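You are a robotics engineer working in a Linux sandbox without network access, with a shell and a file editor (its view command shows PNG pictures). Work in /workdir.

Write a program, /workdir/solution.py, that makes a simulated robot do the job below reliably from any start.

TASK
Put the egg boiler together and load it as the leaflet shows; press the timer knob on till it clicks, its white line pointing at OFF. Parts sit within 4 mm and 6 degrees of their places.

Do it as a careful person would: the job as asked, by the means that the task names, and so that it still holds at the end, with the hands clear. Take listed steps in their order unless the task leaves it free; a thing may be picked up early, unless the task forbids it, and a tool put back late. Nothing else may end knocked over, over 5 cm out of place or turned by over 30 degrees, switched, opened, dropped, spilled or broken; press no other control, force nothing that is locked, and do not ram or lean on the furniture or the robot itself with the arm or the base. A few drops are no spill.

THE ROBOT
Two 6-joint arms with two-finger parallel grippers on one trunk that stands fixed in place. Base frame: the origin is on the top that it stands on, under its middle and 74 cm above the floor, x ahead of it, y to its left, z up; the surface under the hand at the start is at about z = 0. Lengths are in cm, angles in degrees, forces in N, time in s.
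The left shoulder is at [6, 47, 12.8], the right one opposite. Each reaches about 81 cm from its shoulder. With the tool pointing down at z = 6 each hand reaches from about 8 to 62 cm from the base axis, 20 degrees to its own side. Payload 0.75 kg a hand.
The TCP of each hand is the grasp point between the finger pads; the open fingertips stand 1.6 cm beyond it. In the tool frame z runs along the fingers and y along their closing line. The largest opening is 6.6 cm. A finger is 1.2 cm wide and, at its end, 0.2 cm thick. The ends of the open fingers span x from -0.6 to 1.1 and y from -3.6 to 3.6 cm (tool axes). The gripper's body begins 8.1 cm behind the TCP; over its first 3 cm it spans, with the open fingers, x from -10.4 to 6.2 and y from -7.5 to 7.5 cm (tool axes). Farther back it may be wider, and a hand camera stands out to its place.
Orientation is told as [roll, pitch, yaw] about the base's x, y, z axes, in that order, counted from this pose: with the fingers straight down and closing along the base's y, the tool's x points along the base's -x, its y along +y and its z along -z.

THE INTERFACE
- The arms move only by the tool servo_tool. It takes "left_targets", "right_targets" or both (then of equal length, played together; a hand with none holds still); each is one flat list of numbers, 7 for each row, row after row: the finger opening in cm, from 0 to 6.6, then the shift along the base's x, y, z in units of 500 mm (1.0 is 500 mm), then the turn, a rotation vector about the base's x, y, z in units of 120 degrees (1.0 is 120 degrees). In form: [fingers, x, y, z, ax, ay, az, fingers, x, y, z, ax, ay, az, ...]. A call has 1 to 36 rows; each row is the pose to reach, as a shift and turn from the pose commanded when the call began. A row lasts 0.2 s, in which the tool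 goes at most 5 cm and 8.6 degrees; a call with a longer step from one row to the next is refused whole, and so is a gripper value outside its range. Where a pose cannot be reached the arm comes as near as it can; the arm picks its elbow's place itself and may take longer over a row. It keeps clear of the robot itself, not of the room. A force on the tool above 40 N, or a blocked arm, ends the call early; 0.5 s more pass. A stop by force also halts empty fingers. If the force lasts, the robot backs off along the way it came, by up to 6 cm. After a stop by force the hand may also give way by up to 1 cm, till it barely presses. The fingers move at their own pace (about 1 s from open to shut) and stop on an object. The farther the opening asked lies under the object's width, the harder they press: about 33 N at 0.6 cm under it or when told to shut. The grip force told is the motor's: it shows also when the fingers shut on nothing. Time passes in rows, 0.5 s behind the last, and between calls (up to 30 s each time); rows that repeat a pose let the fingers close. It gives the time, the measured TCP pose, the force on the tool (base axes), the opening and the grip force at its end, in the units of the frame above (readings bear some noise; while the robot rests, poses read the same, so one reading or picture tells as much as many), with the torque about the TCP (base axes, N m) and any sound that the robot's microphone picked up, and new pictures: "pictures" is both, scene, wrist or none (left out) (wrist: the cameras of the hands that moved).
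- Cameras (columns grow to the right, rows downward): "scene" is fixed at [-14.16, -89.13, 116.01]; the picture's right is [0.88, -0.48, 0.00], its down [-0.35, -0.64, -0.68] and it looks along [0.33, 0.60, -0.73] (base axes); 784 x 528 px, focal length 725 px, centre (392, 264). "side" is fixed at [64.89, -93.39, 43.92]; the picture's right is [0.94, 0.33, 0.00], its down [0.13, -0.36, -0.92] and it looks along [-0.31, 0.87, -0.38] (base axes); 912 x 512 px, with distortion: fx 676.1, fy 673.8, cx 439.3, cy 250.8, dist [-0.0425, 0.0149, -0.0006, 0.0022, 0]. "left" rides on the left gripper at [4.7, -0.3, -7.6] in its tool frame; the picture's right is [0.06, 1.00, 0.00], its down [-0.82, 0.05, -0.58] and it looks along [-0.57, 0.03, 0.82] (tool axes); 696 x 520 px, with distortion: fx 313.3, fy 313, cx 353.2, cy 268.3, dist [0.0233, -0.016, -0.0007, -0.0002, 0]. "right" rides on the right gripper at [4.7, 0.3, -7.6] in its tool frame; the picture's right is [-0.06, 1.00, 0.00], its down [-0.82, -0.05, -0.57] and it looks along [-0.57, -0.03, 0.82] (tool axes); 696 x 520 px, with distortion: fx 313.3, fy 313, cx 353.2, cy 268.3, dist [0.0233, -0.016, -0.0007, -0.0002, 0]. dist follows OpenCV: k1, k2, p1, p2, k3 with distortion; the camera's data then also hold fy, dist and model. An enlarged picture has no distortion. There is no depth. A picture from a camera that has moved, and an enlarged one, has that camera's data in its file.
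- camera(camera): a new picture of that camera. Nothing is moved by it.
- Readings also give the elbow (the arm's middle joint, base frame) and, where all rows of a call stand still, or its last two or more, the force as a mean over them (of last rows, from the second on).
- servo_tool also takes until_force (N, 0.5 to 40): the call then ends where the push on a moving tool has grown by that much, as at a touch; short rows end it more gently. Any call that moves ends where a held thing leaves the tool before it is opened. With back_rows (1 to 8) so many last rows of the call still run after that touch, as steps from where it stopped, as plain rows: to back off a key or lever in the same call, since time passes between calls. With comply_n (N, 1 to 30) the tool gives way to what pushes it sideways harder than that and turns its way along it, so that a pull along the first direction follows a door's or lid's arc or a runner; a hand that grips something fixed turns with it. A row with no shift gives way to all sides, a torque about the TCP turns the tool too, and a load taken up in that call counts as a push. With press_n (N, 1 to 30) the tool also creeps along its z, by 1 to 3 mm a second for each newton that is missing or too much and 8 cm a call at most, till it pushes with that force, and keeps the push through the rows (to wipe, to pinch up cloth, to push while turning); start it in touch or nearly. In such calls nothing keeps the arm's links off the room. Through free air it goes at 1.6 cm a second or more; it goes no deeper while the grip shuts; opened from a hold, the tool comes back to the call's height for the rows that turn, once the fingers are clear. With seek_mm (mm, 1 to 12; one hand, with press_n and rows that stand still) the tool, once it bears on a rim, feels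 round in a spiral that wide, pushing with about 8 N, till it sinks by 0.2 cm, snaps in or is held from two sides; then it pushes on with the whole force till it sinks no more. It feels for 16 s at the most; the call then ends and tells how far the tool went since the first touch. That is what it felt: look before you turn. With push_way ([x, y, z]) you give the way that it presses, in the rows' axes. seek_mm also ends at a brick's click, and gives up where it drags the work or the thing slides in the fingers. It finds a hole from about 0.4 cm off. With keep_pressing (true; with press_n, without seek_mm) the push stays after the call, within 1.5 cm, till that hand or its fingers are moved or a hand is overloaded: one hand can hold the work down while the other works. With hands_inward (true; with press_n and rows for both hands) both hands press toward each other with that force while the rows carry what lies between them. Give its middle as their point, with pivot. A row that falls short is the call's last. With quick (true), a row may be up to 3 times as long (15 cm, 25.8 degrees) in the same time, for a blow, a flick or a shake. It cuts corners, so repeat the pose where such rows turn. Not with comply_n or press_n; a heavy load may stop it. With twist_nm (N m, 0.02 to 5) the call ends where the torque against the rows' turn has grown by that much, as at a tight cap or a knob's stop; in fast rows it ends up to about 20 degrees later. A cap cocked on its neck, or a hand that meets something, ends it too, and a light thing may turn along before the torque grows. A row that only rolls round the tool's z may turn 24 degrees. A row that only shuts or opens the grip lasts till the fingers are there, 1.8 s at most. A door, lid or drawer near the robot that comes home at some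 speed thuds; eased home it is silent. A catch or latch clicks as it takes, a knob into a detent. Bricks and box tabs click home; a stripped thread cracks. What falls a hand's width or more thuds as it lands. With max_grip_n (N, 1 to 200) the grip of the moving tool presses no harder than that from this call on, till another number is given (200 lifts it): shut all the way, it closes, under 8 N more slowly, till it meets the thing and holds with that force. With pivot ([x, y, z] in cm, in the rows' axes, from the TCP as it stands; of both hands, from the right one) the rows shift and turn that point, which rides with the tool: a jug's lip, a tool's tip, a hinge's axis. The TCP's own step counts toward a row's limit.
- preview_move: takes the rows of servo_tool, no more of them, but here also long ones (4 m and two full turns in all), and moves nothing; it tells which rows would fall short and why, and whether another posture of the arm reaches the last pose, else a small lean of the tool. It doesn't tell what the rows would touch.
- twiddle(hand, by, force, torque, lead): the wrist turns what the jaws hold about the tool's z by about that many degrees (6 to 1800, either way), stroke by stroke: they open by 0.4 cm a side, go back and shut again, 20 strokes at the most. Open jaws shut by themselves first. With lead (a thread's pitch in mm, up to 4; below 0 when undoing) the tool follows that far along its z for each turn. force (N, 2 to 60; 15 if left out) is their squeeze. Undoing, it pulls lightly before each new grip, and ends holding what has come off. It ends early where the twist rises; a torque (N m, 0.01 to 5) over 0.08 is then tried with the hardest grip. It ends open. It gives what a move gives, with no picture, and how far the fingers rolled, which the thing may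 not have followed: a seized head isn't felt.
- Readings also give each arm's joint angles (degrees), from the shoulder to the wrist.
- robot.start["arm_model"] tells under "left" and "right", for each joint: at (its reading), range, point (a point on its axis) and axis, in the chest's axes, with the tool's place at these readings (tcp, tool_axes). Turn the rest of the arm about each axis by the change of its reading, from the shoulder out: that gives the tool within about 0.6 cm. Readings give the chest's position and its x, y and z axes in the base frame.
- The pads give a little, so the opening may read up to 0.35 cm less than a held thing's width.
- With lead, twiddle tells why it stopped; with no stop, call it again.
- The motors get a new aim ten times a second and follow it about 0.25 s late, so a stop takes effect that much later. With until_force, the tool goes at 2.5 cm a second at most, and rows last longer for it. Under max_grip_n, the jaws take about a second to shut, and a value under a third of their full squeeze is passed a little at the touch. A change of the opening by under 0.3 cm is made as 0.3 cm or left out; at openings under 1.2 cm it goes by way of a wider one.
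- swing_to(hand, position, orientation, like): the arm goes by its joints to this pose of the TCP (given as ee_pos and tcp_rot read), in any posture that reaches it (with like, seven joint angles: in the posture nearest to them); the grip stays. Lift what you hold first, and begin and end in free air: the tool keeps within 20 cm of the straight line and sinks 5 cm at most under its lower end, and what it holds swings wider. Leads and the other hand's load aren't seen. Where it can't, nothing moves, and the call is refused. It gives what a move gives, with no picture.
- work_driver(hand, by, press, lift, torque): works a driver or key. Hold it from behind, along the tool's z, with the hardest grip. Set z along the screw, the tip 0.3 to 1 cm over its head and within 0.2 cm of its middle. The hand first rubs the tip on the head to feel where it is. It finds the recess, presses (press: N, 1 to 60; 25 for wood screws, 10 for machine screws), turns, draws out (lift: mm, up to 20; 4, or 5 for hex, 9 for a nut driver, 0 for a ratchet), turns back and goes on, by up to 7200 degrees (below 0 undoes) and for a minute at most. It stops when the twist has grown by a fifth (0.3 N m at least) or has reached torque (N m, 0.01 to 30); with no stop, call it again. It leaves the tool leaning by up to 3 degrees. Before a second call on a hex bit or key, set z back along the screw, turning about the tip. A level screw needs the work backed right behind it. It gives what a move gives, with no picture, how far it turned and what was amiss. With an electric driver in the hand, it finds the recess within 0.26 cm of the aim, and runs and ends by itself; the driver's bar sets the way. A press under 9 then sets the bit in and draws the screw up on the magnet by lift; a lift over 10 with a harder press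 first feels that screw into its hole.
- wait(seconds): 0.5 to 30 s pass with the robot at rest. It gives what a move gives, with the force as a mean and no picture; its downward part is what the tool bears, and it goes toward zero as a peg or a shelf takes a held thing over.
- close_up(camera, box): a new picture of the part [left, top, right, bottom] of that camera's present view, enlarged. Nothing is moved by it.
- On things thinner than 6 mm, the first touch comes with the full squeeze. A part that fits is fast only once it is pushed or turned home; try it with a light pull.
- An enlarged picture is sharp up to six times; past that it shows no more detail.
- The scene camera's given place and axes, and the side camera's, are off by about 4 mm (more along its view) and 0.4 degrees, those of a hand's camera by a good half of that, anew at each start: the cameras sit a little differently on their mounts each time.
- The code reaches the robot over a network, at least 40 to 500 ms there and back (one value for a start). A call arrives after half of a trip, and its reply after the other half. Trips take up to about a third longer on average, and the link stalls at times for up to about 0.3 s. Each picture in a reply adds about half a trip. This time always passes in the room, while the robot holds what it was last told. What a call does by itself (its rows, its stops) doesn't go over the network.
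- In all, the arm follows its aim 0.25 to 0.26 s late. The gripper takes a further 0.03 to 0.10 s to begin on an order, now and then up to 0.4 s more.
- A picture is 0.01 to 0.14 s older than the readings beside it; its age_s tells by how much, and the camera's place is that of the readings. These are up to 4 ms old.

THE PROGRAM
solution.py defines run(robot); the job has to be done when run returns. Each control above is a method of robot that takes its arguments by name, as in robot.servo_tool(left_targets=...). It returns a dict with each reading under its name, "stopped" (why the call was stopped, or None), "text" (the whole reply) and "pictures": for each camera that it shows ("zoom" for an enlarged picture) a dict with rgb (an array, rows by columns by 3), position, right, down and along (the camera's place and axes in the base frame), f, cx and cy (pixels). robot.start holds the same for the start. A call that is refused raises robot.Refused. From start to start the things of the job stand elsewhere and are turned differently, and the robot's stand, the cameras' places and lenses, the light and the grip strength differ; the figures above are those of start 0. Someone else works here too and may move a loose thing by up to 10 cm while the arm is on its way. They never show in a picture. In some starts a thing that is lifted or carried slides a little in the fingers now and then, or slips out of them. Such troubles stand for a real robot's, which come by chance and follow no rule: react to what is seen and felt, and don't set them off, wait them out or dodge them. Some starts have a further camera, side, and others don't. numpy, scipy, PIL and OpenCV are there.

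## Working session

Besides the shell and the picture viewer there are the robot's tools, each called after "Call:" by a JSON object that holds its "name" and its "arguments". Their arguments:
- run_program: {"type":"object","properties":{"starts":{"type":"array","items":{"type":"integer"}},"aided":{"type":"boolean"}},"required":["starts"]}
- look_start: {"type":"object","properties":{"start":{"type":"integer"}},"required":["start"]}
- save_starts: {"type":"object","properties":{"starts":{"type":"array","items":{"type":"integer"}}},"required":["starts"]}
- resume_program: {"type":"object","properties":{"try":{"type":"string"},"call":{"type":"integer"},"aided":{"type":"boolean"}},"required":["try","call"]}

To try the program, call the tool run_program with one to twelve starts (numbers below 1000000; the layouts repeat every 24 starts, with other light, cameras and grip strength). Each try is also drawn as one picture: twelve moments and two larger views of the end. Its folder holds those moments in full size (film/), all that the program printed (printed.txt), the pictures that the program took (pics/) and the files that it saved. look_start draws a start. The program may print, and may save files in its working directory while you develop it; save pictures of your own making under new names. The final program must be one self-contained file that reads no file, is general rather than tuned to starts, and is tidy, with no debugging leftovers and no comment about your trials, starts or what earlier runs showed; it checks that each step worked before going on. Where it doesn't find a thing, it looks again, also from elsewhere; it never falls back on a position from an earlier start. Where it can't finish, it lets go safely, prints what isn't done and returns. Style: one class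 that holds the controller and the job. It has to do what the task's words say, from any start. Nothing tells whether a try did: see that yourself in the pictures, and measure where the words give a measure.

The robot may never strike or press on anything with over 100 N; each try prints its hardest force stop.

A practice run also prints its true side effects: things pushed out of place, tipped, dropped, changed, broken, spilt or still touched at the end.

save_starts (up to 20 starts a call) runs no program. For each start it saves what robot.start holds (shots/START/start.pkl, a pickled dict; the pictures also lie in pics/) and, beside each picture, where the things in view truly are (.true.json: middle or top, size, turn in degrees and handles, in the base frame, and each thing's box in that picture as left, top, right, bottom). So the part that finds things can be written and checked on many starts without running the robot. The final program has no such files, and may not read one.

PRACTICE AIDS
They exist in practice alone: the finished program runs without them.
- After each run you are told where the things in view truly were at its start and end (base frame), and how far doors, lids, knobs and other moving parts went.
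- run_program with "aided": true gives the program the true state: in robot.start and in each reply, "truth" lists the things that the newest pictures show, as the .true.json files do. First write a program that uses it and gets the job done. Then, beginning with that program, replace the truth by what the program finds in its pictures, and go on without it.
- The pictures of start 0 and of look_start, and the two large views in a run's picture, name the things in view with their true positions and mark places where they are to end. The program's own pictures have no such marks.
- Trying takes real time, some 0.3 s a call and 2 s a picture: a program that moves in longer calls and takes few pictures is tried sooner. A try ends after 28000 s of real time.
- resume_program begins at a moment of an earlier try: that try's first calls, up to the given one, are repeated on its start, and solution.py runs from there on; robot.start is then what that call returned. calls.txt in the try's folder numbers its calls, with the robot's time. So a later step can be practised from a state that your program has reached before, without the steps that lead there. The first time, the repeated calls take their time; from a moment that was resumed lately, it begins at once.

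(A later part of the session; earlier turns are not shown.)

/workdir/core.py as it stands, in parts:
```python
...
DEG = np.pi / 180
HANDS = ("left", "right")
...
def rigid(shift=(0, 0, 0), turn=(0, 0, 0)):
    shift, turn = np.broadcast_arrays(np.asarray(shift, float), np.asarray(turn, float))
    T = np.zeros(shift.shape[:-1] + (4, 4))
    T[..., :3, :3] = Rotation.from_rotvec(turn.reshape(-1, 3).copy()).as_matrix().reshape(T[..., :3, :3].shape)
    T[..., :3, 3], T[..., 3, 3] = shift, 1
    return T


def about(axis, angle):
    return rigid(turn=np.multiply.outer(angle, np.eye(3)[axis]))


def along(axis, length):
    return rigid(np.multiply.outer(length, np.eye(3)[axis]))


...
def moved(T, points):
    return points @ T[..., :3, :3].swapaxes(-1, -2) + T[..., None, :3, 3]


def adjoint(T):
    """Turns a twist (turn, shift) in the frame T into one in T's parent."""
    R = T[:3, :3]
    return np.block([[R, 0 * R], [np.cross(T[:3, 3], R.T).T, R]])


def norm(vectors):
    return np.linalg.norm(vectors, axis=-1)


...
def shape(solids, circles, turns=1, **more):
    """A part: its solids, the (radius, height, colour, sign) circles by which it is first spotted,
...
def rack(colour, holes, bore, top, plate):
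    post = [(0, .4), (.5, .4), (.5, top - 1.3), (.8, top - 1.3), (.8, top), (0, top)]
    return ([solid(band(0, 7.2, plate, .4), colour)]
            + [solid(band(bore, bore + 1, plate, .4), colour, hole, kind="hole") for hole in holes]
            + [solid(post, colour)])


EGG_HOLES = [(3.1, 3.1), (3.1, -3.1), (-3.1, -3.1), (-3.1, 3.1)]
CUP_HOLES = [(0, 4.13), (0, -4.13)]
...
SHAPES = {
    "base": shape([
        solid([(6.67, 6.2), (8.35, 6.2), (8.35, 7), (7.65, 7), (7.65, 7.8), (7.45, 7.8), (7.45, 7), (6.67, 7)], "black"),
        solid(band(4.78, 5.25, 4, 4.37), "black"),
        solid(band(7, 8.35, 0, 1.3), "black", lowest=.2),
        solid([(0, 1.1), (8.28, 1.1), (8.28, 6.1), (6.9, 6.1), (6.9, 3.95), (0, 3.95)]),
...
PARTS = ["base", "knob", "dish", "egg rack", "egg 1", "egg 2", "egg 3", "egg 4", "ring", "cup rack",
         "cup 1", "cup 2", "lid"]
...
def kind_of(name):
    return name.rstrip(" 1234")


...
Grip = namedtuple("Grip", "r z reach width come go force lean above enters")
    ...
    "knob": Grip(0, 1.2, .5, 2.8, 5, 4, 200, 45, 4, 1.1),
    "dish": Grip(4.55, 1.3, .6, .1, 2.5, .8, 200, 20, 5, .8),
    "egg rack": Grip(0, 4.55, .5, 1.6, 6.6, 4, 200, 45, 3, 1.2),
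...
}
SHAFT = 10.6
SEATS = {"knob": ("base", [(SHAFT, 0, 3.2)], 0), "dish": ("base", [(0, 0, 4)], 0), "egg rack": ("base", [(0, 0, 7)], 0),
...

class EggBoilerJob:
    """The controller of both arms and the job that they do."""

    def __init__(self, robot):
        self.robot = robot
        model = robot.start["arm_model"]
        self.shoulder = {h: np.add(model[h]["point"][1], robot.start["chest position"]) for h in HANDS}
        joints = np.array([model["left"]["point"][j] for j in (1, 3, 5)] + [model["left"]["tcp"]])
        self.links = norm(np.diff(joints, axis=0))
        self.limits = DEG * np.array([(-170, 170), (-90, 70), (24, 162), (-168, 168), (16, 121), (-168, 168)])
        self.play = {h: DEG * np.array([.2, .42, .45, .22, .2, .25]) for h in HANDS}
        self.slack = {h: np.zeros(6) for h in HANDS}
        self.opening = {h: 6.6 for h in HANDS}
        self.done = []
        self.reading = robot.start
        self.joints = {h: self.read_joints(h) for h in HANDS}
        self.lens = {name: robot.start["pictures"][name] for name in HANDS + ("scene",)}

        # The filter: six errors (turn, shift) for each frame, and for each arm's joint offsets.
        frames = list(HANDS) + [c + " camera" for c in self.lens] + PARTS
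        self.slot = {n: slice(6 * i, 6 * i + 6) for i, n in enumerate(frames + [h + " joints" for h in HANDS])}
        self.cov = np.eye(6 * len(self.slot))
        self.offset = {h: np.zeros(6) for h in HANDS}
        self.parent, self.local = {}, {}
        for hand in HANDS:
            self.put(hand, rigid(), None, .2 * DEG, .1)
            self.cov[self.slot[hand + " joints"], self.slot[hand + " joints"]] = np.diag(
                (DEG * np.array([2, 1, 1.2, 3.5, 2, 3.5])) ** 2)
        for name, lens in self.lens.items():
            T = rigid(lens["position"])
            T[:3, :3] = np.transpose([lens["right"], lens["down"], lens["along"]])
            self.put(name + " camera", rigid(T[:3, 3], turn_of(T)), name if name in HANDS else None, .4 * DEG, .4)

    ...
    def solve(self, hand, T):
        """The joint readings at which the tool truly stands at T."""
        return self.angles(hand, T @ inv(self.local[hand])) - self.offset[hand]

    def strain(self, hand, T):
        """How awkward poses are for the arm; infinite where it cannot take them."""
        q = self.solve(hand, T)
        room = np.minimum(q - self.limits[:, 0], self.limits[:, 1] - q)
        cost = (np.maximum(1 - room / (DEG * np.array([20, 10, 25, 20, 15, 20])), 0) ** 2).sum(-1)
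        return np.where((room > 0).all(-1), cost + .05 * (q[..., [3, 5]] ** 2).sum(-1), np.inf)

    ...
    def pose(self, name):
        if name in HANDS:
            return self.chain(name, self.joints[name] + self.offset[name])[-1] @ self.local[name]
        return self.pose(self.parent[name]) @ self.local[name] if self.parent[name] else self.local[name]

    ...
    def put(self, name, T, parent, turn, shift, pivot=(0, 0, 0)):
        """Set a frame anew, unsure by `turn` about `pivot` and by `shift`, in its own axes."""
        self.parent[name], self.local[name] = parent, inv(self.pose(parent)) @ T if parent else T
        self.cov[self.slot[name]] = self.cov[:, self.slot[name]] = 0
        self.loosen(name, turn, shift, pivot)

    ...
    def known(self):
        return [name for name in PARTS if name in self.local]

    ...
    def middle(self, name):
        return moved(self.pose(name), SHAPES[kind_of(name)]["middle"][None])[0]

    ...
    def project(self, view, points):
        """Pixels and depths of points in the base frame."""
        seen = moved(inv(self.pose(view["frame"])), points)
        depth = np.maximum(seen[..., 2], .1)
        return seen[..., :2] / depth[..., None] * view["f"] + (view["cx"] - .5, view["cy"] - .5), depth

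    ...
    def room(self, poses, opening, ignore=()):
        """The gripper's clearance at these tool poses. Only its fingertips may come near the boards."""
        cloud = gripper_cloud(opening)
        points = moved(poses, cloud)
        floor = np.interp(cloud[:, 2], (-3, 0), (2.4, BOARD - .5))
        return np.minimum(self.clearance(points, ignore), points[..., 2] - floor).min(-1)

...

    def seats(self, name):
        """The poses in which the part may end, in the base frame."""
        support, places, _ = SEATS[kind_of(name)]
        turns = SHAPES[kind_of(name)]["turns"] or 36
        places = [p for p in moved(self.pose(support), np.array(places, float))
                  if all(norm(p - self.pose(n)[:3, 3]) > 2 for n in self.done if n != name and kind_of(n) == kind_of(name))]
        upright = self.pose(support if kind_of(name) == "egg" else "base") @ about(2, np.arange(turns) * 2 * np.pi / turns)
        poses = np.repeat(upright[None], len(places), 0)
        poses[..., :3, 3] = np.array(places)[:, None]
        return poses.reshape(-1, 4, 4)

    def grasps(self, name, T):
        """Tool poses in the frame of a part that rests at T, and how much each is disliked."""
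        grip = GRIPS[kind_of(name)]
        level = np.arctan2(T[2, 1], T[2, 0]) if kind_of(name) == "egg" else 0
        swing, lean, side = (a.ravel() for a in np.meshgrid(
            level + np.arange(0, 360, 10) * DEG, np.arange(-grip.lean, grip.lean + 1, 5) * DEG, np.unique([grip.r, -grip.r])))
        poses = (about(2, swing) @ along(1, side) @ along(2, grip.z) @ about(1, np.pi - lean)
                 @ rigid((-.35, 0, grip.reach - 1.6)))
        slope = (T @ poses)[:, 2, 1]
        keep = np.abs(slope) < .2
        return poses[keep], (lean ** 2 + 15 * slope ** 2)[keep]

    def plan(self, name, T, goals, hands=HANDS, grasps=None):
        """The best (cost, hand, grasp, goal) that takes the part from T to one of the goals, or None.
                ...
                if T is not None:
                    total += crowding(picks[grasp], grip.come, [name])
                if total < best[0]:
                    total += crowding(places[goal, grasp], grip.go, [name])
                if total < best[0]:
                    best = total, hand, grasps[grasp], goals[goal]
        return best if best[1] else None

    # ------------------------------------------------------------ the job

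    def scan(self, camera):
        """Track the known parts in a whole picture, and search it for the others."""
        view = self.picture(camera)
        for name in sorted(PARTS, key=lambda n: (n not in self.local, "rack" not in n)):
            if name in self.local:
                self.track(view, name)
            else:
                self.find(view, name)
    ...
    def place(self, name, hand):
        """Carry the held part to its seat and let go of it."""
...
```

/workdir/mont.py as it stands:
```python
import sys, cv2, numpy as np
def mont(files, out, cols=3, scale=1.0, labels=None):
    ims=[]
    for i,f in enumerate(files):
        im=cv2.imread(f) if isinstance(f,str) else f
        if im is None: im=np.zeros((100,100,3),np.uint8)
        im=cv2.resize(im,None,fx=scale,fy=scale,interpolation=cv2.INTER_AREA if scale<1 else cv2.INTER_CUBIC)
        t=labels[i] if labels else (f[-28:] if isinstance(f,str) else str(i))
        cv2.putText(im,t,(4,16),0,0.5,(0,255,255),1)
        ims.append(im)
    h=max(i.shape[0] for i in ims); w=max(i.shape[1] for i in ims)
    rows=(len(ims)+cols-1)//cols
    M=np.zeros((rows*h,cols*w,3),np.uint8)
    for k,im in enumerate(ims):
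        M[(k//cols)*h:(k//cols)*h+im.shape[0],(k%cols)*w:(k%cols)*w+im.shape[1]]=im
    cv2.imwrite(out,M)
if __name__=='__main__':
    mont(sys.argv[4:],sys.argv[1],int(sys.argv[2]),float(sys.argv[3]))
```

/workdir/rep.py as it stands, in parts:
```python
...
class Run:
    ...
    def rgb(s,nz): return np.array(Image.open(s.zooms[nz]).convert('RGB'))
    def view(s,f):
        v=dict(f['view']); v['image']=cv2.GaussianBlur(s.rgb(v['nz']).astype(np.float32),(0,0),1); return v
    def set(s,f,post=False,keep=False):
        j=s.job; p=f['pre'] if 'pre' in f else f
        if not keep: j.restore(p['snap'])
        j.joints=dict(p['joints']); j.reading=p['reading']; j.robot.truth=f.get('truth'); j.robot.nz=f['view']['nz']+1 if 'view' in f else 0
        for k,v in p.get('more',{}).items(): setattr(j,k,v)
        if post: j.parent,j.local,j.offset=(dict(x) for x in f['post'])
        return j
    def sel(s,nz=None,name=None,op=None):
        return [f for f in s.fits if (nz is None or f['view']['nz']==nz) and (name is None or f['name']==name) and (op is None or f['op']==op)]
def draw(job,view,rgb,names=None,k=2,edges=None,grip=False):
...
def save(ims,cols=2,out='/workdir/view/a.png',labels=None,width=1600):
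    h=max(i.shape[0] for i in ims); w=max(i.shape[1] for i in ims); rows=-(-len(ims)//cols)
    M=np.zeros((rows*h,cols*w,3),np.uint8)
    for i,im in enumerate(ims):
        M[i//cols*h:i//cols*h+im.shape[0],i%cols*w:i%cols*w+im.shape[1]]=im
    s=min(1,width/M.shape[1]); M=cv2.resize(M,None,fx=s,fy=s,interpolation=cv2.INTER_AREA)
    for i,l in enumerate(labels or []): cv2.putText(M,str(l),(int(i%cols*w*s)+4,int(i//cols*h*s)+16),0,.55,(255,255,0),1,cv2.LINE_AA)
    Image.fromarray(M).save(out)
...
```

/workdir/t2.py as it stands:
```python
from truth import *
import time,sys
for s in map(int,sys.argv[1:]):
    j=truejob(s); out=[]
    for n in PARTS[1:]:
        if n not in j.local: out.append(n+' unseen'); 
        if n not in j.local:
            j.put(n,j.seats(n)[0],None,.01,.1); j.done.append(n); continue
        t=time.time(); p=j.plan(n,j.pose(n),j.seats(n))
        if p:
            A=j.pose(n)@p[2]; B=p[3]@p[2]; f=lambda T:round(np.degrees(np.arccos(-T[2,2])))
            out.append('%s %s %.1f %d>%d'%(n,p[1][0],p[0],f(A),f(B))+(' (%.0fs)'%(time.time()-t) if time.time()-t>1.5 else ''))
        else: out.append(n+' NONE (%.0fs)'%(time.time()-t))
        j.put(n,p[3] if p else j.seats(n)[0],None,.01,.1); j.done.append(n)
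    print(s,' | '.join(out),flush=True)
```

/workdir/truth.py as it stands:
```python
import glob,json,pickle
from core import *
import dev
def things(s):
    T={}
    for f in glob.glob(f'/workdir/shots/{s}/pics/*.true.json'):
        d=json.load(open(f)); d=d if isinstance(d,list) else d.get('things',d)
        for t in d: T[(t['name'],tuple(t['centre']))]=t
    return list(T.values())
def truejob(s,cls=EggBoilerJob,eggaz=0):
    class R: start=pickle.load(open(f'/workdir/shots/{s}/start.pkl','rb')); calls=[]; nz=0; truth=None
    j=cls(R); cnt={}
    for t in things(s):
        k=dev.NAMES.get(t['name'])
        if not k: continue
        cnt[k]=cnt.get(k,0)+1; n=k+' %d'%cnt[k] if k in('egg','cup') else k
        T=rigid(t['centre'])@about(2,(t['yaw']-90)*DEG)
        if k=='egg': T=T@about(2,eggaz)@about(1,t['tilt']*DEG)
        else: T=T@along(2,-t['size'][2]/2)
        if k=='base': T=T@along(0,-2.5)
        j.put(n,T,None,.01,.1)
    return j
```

```bash
cd /workdir; sed -i 's/np.arccos(-T\[2,2\])/np.arccos(min(1,-T[2,2]))/' t2.py; timeout 550 python3 t2.py 4 5 6 7 9 10 16 17 22 23; python3 - <<'EOF'
import pickle
s=pickle.load(open('/workdir/shots/0/start.pkl','rb'))
print(s['arm_model']['left']['range'], s['arm_model']['left']['at'])
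EOF
```

```text
4 knob r 0.7 0>0 | dish NONE (1s) | egg rack l 0.1 20>20 | egg 1 l 0.2 5>5 | egg 2 l 0.7 25>25 | egg 3 l 1.2 35>40 | egg 4 l 2.2 45>45 | ring l 0.1 15>15 | cup rack r 0.1 20>20 | cup 1 l 1.8 10>10 | cup 2 l 2.6 25>25 | lid r 0.3 30>30
5 knob r 0.4 0>0 | dish NONE (1s) | egg rack l 0.1 20>20 | egg 1 NONE (0s) | egg 2 l 0.2 5>5 | egg 3 l 1.0 35>35 | egg 4 NONE (1s) | ring l 0.1 15>15 | cup rack r 0.2 20>20 | cup 1 l 1.8 10>10 | cup 2 l 2.6 25>25 | lid r 0.3 30>30
6 knob r 1.1 5>5 | dish NONE (0s) | egg rack l 0.1 15>15 | egg 1 l 1.8 27>60 | egg 2 l 0.2 0>0 | egg 3 l 0.7 10>10 | egg 4 NONE (1s) | ring l 0.1 10>10 | cup rack l 0.4 30>30 | cup 1 l 1.5 5>5 (2s) | cup 2 l 2.3 20>20 | lid r 0.8 40>40
7 knob r 0.6 15>15 | dish NONE (0s) | egg rack l 0.1 15>15 | egg 1 l 0.2 0>0 | egg 2 l 0.7 20>20 | egg 3 l 0.8 20>20 | egg 4 l 1.1 35>35 | ring l 0.1 10>10 | cup rack l 0.3 30>30 | cup 1 l 1.6 5>5 (2s) | cup 2 l 2.4 20>20 | lid r 1.0 40>40
9 knob r 0.4 0>0 | dish NONE (1s) | egg rack l 0.4 25>25 | egg 1 l 0.7 15>15 | egg 2 l 1.7 34>55 | egg 3 l 3.7 30>30 | egg 4 l 3.7 45>45 | ring l 0.3 25>25 | cup rack r 0.1 15>15 | cup 1 l 2.4 20>20 | cup 2 l 3.3 35>35 | lid r 0.2 25>25
10 knob r 1.9 40>40 | dish NONE (1s) | egg rack l 0.3 25>25 | egg 1 NONE (0s) | egg 2 l 1.7 38>50 | egg 3 l 1.1 40>40 | egg 4 NONE (1s) | ring l 0.2 20>20 | cup rack r 0.2 20>20 | cup 1 l 2.2 20>20 | cup 2 l 3.1 30>30 | lid r 0.3 30>30
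16 knob r 2.5 10>10 | dish NONE (1s) | egg rack l 0.2 25>25 | egg 1 l 0.8 15>15 | egg 2 l 1.3 34>40 | egg 3 r 0.8 30>30 (2s) | egg 4 NONE (1s) | ring l 0.2 20>20 | cup rack r 0.1 15>15 | cup 1 l 2.2 20>20 | cup 2 l 3.0 35>35 | lid r 0.2 25>25
17 knob r 4.9 45>45 | dish NONE (1s) | egg rack l 0.0 10>10 | egg 1 NONE (0s) | egg 2 l 0.1 0>0 | egg 3 l 0.5 5>5 | egg 4 l 2.2 10>10 | ring l 0.0 10>10 | cup rack r 0.1 15>15 | cup 1 l 1.4 0>0 (2s) | cup 2 l 2.3 20>20 | lid r 0.2 25>25
22 knob r 0.4 0>0 | dish NONE (1s) | egg rack l 0.4 25>25 | egg 1 l 0.8 15>15 | egg 2 l 1.1 40>40 | egg 3 r 0.3 10>10 (2s) | egg 4 NONE (1s) | ring l 0.3 25>25 | cup rack r 0.1 15>15 | cup 1 l 2.3 20>20 | cup 2 l 3.3 35>35 | lid r 0.2 20>20
23 knob NONE (0s) | dish NONE (1s) | egg rack l 0.1 10>10 | egg 1 l 0.2 0>0 | egg 2 l 0.5 5>5 | egg 3 l 0.6 10>10 | egg 4 NONE (0s) | ring l 0.1 10>10 | cup rack r 0.2 20>20 | cup 1 l 1.5 5>5 (2s) | cup 2 l 2.3 20>20 | lid r 0.3 30>30
[[-175.0, 175.0], [-104.0, 70.0], [0.0, 0.0], [2.0, 178.0], [-175.0, 175.0], [-105.0, 126.0], [-175.0, 175.0]] [24.62, -15.06, 0.0, 96.43, -0.06, 99.67, 24.47]
```

```bash
cd /workdir; python3 - <<'EOF'
s=open('core.py').read()
s=s.replace('"dish": Grip(4.55, 1.3, .6, .1, 2.5, .8, 200, 20, 5, .8)','"dish": Grip(4.55, 1.35, .35, .1, 2.5, .6, 200, 20, 5, .8)')
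s=s.replace('(24, 162)','(16, 162)')
a=s.index('SHAFT = 10.6'); b=s.index('class EggBoilerJob')
s=s[:a]+'''
# What each kind rests on in the end, and where.
SEATS = {"knob": ("base", [(10.6, 0, 3.2)]), "dish": ("base", [(0, 0, 4)]), "egg rack": ("base", [(0, 0, 7)]),
         "egg": ("egg rack", [(*hole, 2.32) for hole in EGG_HOLES]), "ring": ("base", [(0, 0, 7)]),
         "cup rack": ("ring", [(0, 0, 6)]), "cup": ("cup rack", [(*hole, -.9) for hole in CUP_HOLES]),
         "lid": ("ring", [(0, 0, 6)])}


'''+s[b:]
a=s.index('    def seats(self, name):'); b=s.index('    def grasps(self, name, T):')
s=s[:a]+'''    def places(self, name):
        """The free places for the part. The farthest from the arm comes first, as it is filled first."""
        support, places = SEATS[kind_of(name)]
        alike = [n for n in self.known() if kind_of(n) == kind_of(name)]
        source = np.mean([self.middle(n) for n in alike if n == name or n not in self.done], axis=0)
        shoulder = min(self.shoulder.values(), key=lambda s: norm(s - source))
        return sorted((p for p in moved(self.pose(support), np.array(places, float))
                       if all(norm(p - self.pose(n)[:3, 3]) > 2 for n in alike if n != name)),
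                      key=lambda p: -norm(p - shoulder))

    def seats(self, name, place):
        """The poses in which the part may end at that place."""
        turns = SHAPES[kind_of(name)]["turns"] or 36
        poses = self.pose("base") @ about(2, np.arange(turns) * 2 * np.pi / turns)
        poses[:, :3, 3] = place
        return poses

    def stops(self, name):
        """Poses in which the part can be set down to be gripped anew: an egg leaning in a hole of its
        rack, the knob turned round where it stands or on the cup rack."""
        T, turns = self.pose(name), about(2, np.arange(0, 360, 20) * DEG)
        if kind_of(name) == "egg":
            leans = np.arange(25 * DEG, max(np.arccos(T[2, 2]) - 15 * DEG, 26 * DEG), 20 * DEG)
            tilted = along(2, -.65) @ turns[:, None] @ about(1, -leans) @ along(2, .65) @ about(2, -np.arctan2(T[2, 1], T[2, 0]))
            return (rigid(self.places(name))[:, None, None] @ tilted).reshape(-1, 4, 4)
        spots = [T[:3, 3]]
        if name == "knob" and "cup rack" in self.local:
            spots += list(moved(self.pose("cup rack"), np.array([(4.3, 0, .4), (-4.3, 0, .4)])))
        return (rigid(spots)[:, None] @ turns).reshape(-1, 4, 4)

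'''+s[b:]
s=s.replace('''    # ------------------------------------------------------------ the job
''','''    def route(self, name):
        """The next move for the part: (hand, grasp, goal), with no goal where it goes straight to its seat."""
        seats = self.seats(name, self.places(name)[0])
        direct = self.plan(name, self.pose(name), seats)
        best = (direct[0], *direct[1:3], None) if direct else (np.inf,)
        stops, weighed = self.stops(name), 0
        while best[0] > 4 and weighed < 5 and len(stops):
            first = self.plan(name, self.pose(name), stops)
            if not first:
                break
            second = self.plan(name, first[3], seats)
            stops = stops[norm((stops - first[3]).reshape(-1, 16)) > 1e-6]
            weighed += bool(second)
            total = first[0] + (second[0] + 2 if second else 30 + norm(first[3][:3, 3] - seats[0, :3, 3]))
            if total < best[0]:
                best = total, *first[1:]
        if len(best) == 1:
            raise RuntimeError(f"no grasp brings the {name} to its place")
        return best[1:]

    # ------------------------------------------------------------ the job
''')
open('core.py','w').write(s)
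EOF
cat > t2.py <<'EOF'
from truth import *
import time,sys
f=lambda T:round(np.degrees(np.arccos(min(1,-T[2,2]))))
az=float(sys.argv[1])*DEG
for s in map(int,sys.argv[2:]):
    j=truejob(s,eggaz=az); out=[]
    eggs=sorted([n for n in j.known() if kind_of(n)=='egg'],key=lambda n:j.pose(n)[2,2])
    for n in PARTS[1:4]+eggs+PARTS[8:]:
        if n not in j.local:
            out.append(n+' unseen'); j.put(n,rigid((30,20,1)),None,.01,.1); j.put(n,j.seats(n,j.places(n)[0])[0],None,.01,.1); j.done.append(n); continue
        o=n
        for k in range(4):
            t=time.time()
            try: h,G,goal=j.route(n)
            except RuntimeError: o+=' NONE'; break
            p=j.plan(n,j.pose(n),j.seats(n,j.places(n)[0]) if goal is None else goal[None])
            o+=' %s %.1f %d>%d'%(h[0],p[0],f(j.pose(n)@p[2]),f(p[3]@p[2]))+(' (%.0fs)'%(time.time()-t) if time.time()-t>3 else '')
            if goal is None: break
            j.put(n,goal,None,.01,.1); o+=' STOP'
        out.append(o)
        j.put(n,j.seats(n,j.places(n)[0])[0],None,.01,.1); j.done.append(n)
    print(s,' | '.join(out),flush=True)
EOF
export OMP_NUM_THREADS=1 OPENBLAS_NUM_THREADS=1; (timeout 570 python3 t2.py 0 0 1 2 3 4 5 6 7 8 9 10 11 > /tmp/a.txt 2>&1 &  timeout 570 python3 t2.py 0 23 17 12 13 14 15 16 18 19 20 21 22 > /tmp/b.txt 2>&1; wait); cat /tmp/a.txt /tmp/b.txt
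```

```text
0 knob r 0.6 15>15 | dish r 1.8 0>0 | egg rack l 0.1 15>15 | egg 1 NONE | egg 3 l 2.3 40>50 | egg 2 l 0.6 15>15 | egg 4 l 0.2 5>5 | ring l 0.1 10>10 | cup rack r 0.1 20>20 | cup 1 l 2.5 25>25 | cup 2 l 1.8 10>10 | lid r 0.3 30>30
/workdir/core.py:777: RuntimeWarning: invalid value encountered in arccos
  leans = np.arange(25 * DEG, max(np.arccos(T[2, 2]) - 15 * DEG, 26 * DEG), 20 * DEG)
Traceback (most recent call last):
  File "/workdir/t2.py", line 14, in <module>
    try: h,G,goal=j.route(n)
                  ~~~~~~~^^^
  File "/workdir/core.py", line 836, in route
    stops, weighed = self.stops(name), 0
                     ~~~~~~~~~~^^^^^^
  File "/workdir/core.py", line 777, in stops
    leans = np.arange(25 * DEG, max(np.arccos(T[2, 2]) - 15 * DEG, 26 * DEG), 20 * DEG)
ValueError: arange: cannot compute length
23 knob r 0.0 5>5 (55s) STOP r 0.0 5>5 (55s) STOP r 0.0 5>5 (51s) STOP r 0.0 5>5 (54s) STOP | dish r 1.8 0>0 | egg rack l 0.0 10>10 | egg 4 l 1.8 45>50 | egg 1 l 0.7 20>20 | egg 2 l 0.3 0>0 | egg 3 l 0.2 0>0 | ring l 0.0 5>5 | cup rack r 0.1 20>20 | cup 1 l 2.2 20>20 | cup 2 l 1.3 0>0 | lid r 0.2 25>25
17 knob r 4.4 10>10 (4s) | dish r 1.7 0>0 | egg rack l 0.0 5>5 | egg 1 NONE | egg 2 l 0.4 5>5 | egg 3 l 0.3 0>0 | egg 4 l 0.2 0>0 | ring l 0.0 5>5 | cup rack r 0.1 15>15 | cup 1 l 2.1 15>15 | cup 2 l 1.2 0>0 | lid r 0.2 20>20
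12 knob r 0.3 0>0 | dish r 1.8 0>0 | egg rack l 0.1 10>10 | egg 1 l 1.0 20>20 | egg 2 l 0.9 25>25 | egg 3 l 0.4 5>5 | egg 4 l 0.2 0>0 | ring l 0.1 10>10 | cup rack r 0.1 20>20 | cup 1 l 2.4 20>20 | cup 2 l 1.5 5>5 | lid r 0.2 25>25
13 knob r 0.4 0>0 | dish r 1.9 0>0 | egg rack l 0.1 15>15 | egg 2 l 1.8 27>50 | egg 1 l 0.8 20>20 | egg 3 l 0.7 20>20 | egg 4 l 0.2 5>5 | ring l 0.1 10>10 | cup rack r 0.2 20>20 | cup 1 l 2.5 25>25 | cup 2 l 1.6 5>5 | lid r 0.3 30>30
14 knob r 0.4 0>0 | dish r 1.8 0>0 | egg rack l 0.0 10>10 | egg 3 l 0.6 15>15 | egg 1 l 0.7 20>20 | egg 2 l 0.5 5>5 | egg 4 l 0.2 0>0 | ring l 0.0 10>10 | cup rack r 0.1 20>20 | cup 1 l 2.3 20>20 | cup 2 l 1.5 5>5 | lid r 0.3 30>30
/workdir/core.py:777: RuntimeWarning: invalid value encountered in arccos
  leans = np.arange(25 * DEG, max(np.arccos(T[2, 2]) - 15 * DEG, 26 * DEG), 20 * DEG)
Traceback (most recent call last):
  File "/workdir/t2.py", line 14, in <module>
    try: h,G,goal=j.route(n)
                  ~~~~~~~^^^
  File "/workdir/core.py", line 836, in route
    stops, weighed = self.stops(name), 0
                     ~~~~~~~~~~^^^^^^
  File "/workdir/core.py", line 777, in stops
    leans = np.arange(25 * DEG, max(np.arccos(T[2, 2]) - 15 * DEG, 26 * DEG), 20 * DEG)
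ValueError: arange: cannot compute length
```

```bash
cd /workdir; sed -i 's/max(np.arccos(T\[2, 2\]) - 15/max(lean_of(T) - 15/' core.py; python3 - <<'EOF'
s=open('/workdir/core.py').read()
s=s.replace('''def adjoint(T):''','''def lean_of(T):
    return np.arctan2(norm(T[..., :2, 2]), T[..., 2, 2])


def adjoint(T):''')
open('/workdir/core.py','w').write(s)
EOF
cat > t3.py <<'EOF'
from truth import *
for s in (0,17):
  for az in range(0,360,45):
    j=truejob(s,eggaz=az*DEG); n='egg 1'; T=j.pose(n); G,d=j.grasps(n,T); P=T@G
    st=j.strain('left',P); s2=j.strain('left',P@along(2,-6)); s3=j.strain('left',along(2,3)@P); r=j.room(P,6.4,[n])
    ok=np.isfinite(st+s2+s3)
    lean=np.degrees(np.arccos(-G[:,2,2])); side=np.sign(G[:,2,0])
    print(s,T[:3,3],'tip',T[:3,2],len(G),'reach',np.isfinite(st).sum(),ok.sum(),'room',(r>.15).sum(),'both',sorted(set((lean*side)[ok&(r>.15)].round().astype(int).tolist())))
j=truejob(23); n='knob'; S=j.seats(n,j.places(n)[0])[0]; G,d=j.grasps(n,S); P=S@G
for h in HANDS:
    st=j.strain(h,P); s2=j.strain(h,along(2,4)@P); r=j.room(P,4,[n]); ok=np.isfinite(st)
    for i in np.argsort(-(r*ok))[:8]: print(h,P[i,:3,2],P[i,:3,1],st[i].round(2),s2[i].round(2),r[i].round(2),np.degrees(j.solve(h,P[i])))
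EOF
python3 t3.py
```

```text
0 [19.3 47.   2.1] tip [-0.1   0.98 -0.19] 174 reach 75 68 room 0 both []
0 [19.3 47.   2.1] tip [-0.76  0.62 -0.19] 174 reach 63 55 room 0 both []
0 [19.3 47.   2.1] tip [-0.98 -0.1  -0.19] 174 reach 5 2 room 0 both []
0 [19.3 47.   2.1] tip [-0.62 -0.76 -0.19] 174 reach 74 67 room 0 both []
0 [19.3 47.   2.1] tip [ 0.1  -0.98 -0.19] 174 reach 73 68 room 0 both []
0 [19.3 47.   2.1] tip [ 0.76 -0.62 -0.19] 174 reach 70 64 room 7 both [65, 70]
0 [19.3 47.   2.1] tip [ 0.98  0.1  -0.19] 174 reach 55 46 room 14 both [-70, -65, 65, 70]
0 [19.3 47.   2.1] tip [ 0.62  0.76 -0.19] 174 reach 71 68 room 4 both [-70, -65, 65, 70]
17 [15.1 35.3  2.2] tip [-0.99 -0.12  0.05] 174 reach 94 86 room 0 both []
17 [15.1 35.3  2.2] tip [-0.61 -0.79  0.05] 174 reach 92 89 room 0 both []
17 [15.1 35.3  2.2] tip [ 0.12 -0.99  0.05] 174 reach 84 72 room 25 both [-70, -65, -60, -55, -50, 55, 60, 65, 70]
17 [15.1 35.3  2.2] tip [ 0.79 -0.61  0.05] 174 reach 77 64 room 15 both [-70, -65, -60, -55, 65]
17 [15.1 35.3  2.2] tip [0.99 0.12 0.05] 174 reach 91 88 room 5 both [-70, -65, -60, 60, 65]
17 [15.1 35.3  2.2] tip [0.61 0.79 0.05] 174 reach 93 87 room 10 both [-70, -65, -60, -55, -50, 50, 55, 60, 65, 70]
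17 [15.1 35.3  2.2] tip [-0.12  0.99  0.05] 174 reach 67 59 room 2 both [65, 70]
17 [15.1 35.3  2.2] tip [-0.79  0.61  0.05] 174 reach 17 17 room 0 both []
left [ 0.17  0.01 -0.98] [ 0.03 -1.    0.  ] 1.97 inf 0.26 [-51.23  69.32  17.86   8.01  86.83 126.75]
left [ 0.26  0.01 -0.97] [-0.03  1.    0.  ] 0.81 inf 0.09 [-52.11  65.91  24.94  12.28  80.44 -55.23]
left [ 0.17 -0.02 -0.98] [0.14 0.99 0.  ] 1.76 inf 0.03 [-50.31  69.29  17.68   6.73  85.64 -42.39]
left [ 0.05 -0.07 -1.  ] [0.85 0.53 0.  ] inf inf -0.65 [-47.97  78.05   0.    -0.88  97.03   9.88]
left [-0.07 -0.05 -1.  ] [ 0.53 -0.85  0.  ] inf inf -0.3 [-46.84  78.38   0.    -5.03 102.55 100.1 ]
left [-0.06 -0.06 -1.  ] [ 0.67 -0.74  0.  ] inf inf -0.35 [-46.82  78.33   0.    -5.11 101.73  90.15]
left [-0.05 -0.07 -1.  ] [ 0.79 -0.62  0.  ] inf inf -0.53 [-46.83  78.28   0.    -5.03 100.91  80.18]
left [ 0.01  0.09 -1.  ] [-0.99  0.14  0.  ] inf inf -0.7 [ -49.26   78.5     0.      3.88  104.77 -130.38]
right [-0.12  0.13 -0.98] [-0.74 -0.67  0.  ] inf inf -0.45 [ 47.    78.85   0.    10.12 100.12 -83.13]
right [ 0.13  0.12 -0.98] [-0.67  0.74  0.  ] inf inf -0.4 [50.43 78.32  0.   -1.46 91.79  8.26]
right [ 0.11  0.14 -0.98] [-0.79  0.62  0.  ] inf inf -0.7 [49.88 78.31  0.    0.37 91.69 -2.08]
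right [ 0.08  0.15 -0.98] [-0.88  0.47  0.  ] inf inf -0.68 [ 49.33  78.33   0.     2.18  91.91 -12.41]
right [ 0.05  0.17 -0.98] [-0.95  0.31  0.  ] inf inf -0.68 [ 48.81  78.36   0.     3.92  92.43 -22.71]
right [ 0.02  0.17 -0.98] [-0.99  0.14  0.  ] inf inf -0.7 [ 48.33  78.41   0.     5.53  93.22 -32.96]
right [-0.01  0.17 -0.98] [-1.   -0.03  0.  ] inf inf -0.7 [ 47.9   78.48   0.     6.96  94.27 -43.14]
right [-0.04  0.17 -0.98] [-0.98 -0.21  0.  ] inf inf -0.68 [ 47.55  78.56   0.     8.16  95.53 -53.24]
```

```bash
cd /workdir; cat > t4.py <<'EOF'
from rep import *
from truth import *
ims=[]
def circ(c,r,z): a=np.linspace(0,2*np.pi,60); return np.c_[c[0]+r*np.cos(a),c[1]+r*np.sin(a),0*a+z]
R=Run(7)
for nz,c in((2,(6,47)),(8,(6,-47))):
    f=R.sel(nz)[-1]; j=R.set(f,True); ims.append(draw(j,R.view(f),R.rgb(nz),[],edges=[circ(c,10,0),circ(c,5,7.5)]))
for s in (0,14,3,10):
    j=truejob(s); L=j.lens['scene']; v=dict(L,frame='scene camera',size=np.array(L['rgb'].shape[1::-1]))
    im=draw(j,v,L['rgb'],[],k=5,edges=[circ(c,r,z) for c in((6,47),(6,-47)) for r,z in((10,0),(5,7.5),(5,13))])
    p=(j.project(v,np.array([[10,47,8.]]))[0][0]*5).astype(int); x0,y0=np.clip(p-(500,400),0,None); ims.append(cv2.resize(im[y0:y0+780,x0:x0+1044],(1392,1040)))
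save(ims,3,width=1900)
EOF
python3 t4.py
```

```text
(no output)
```

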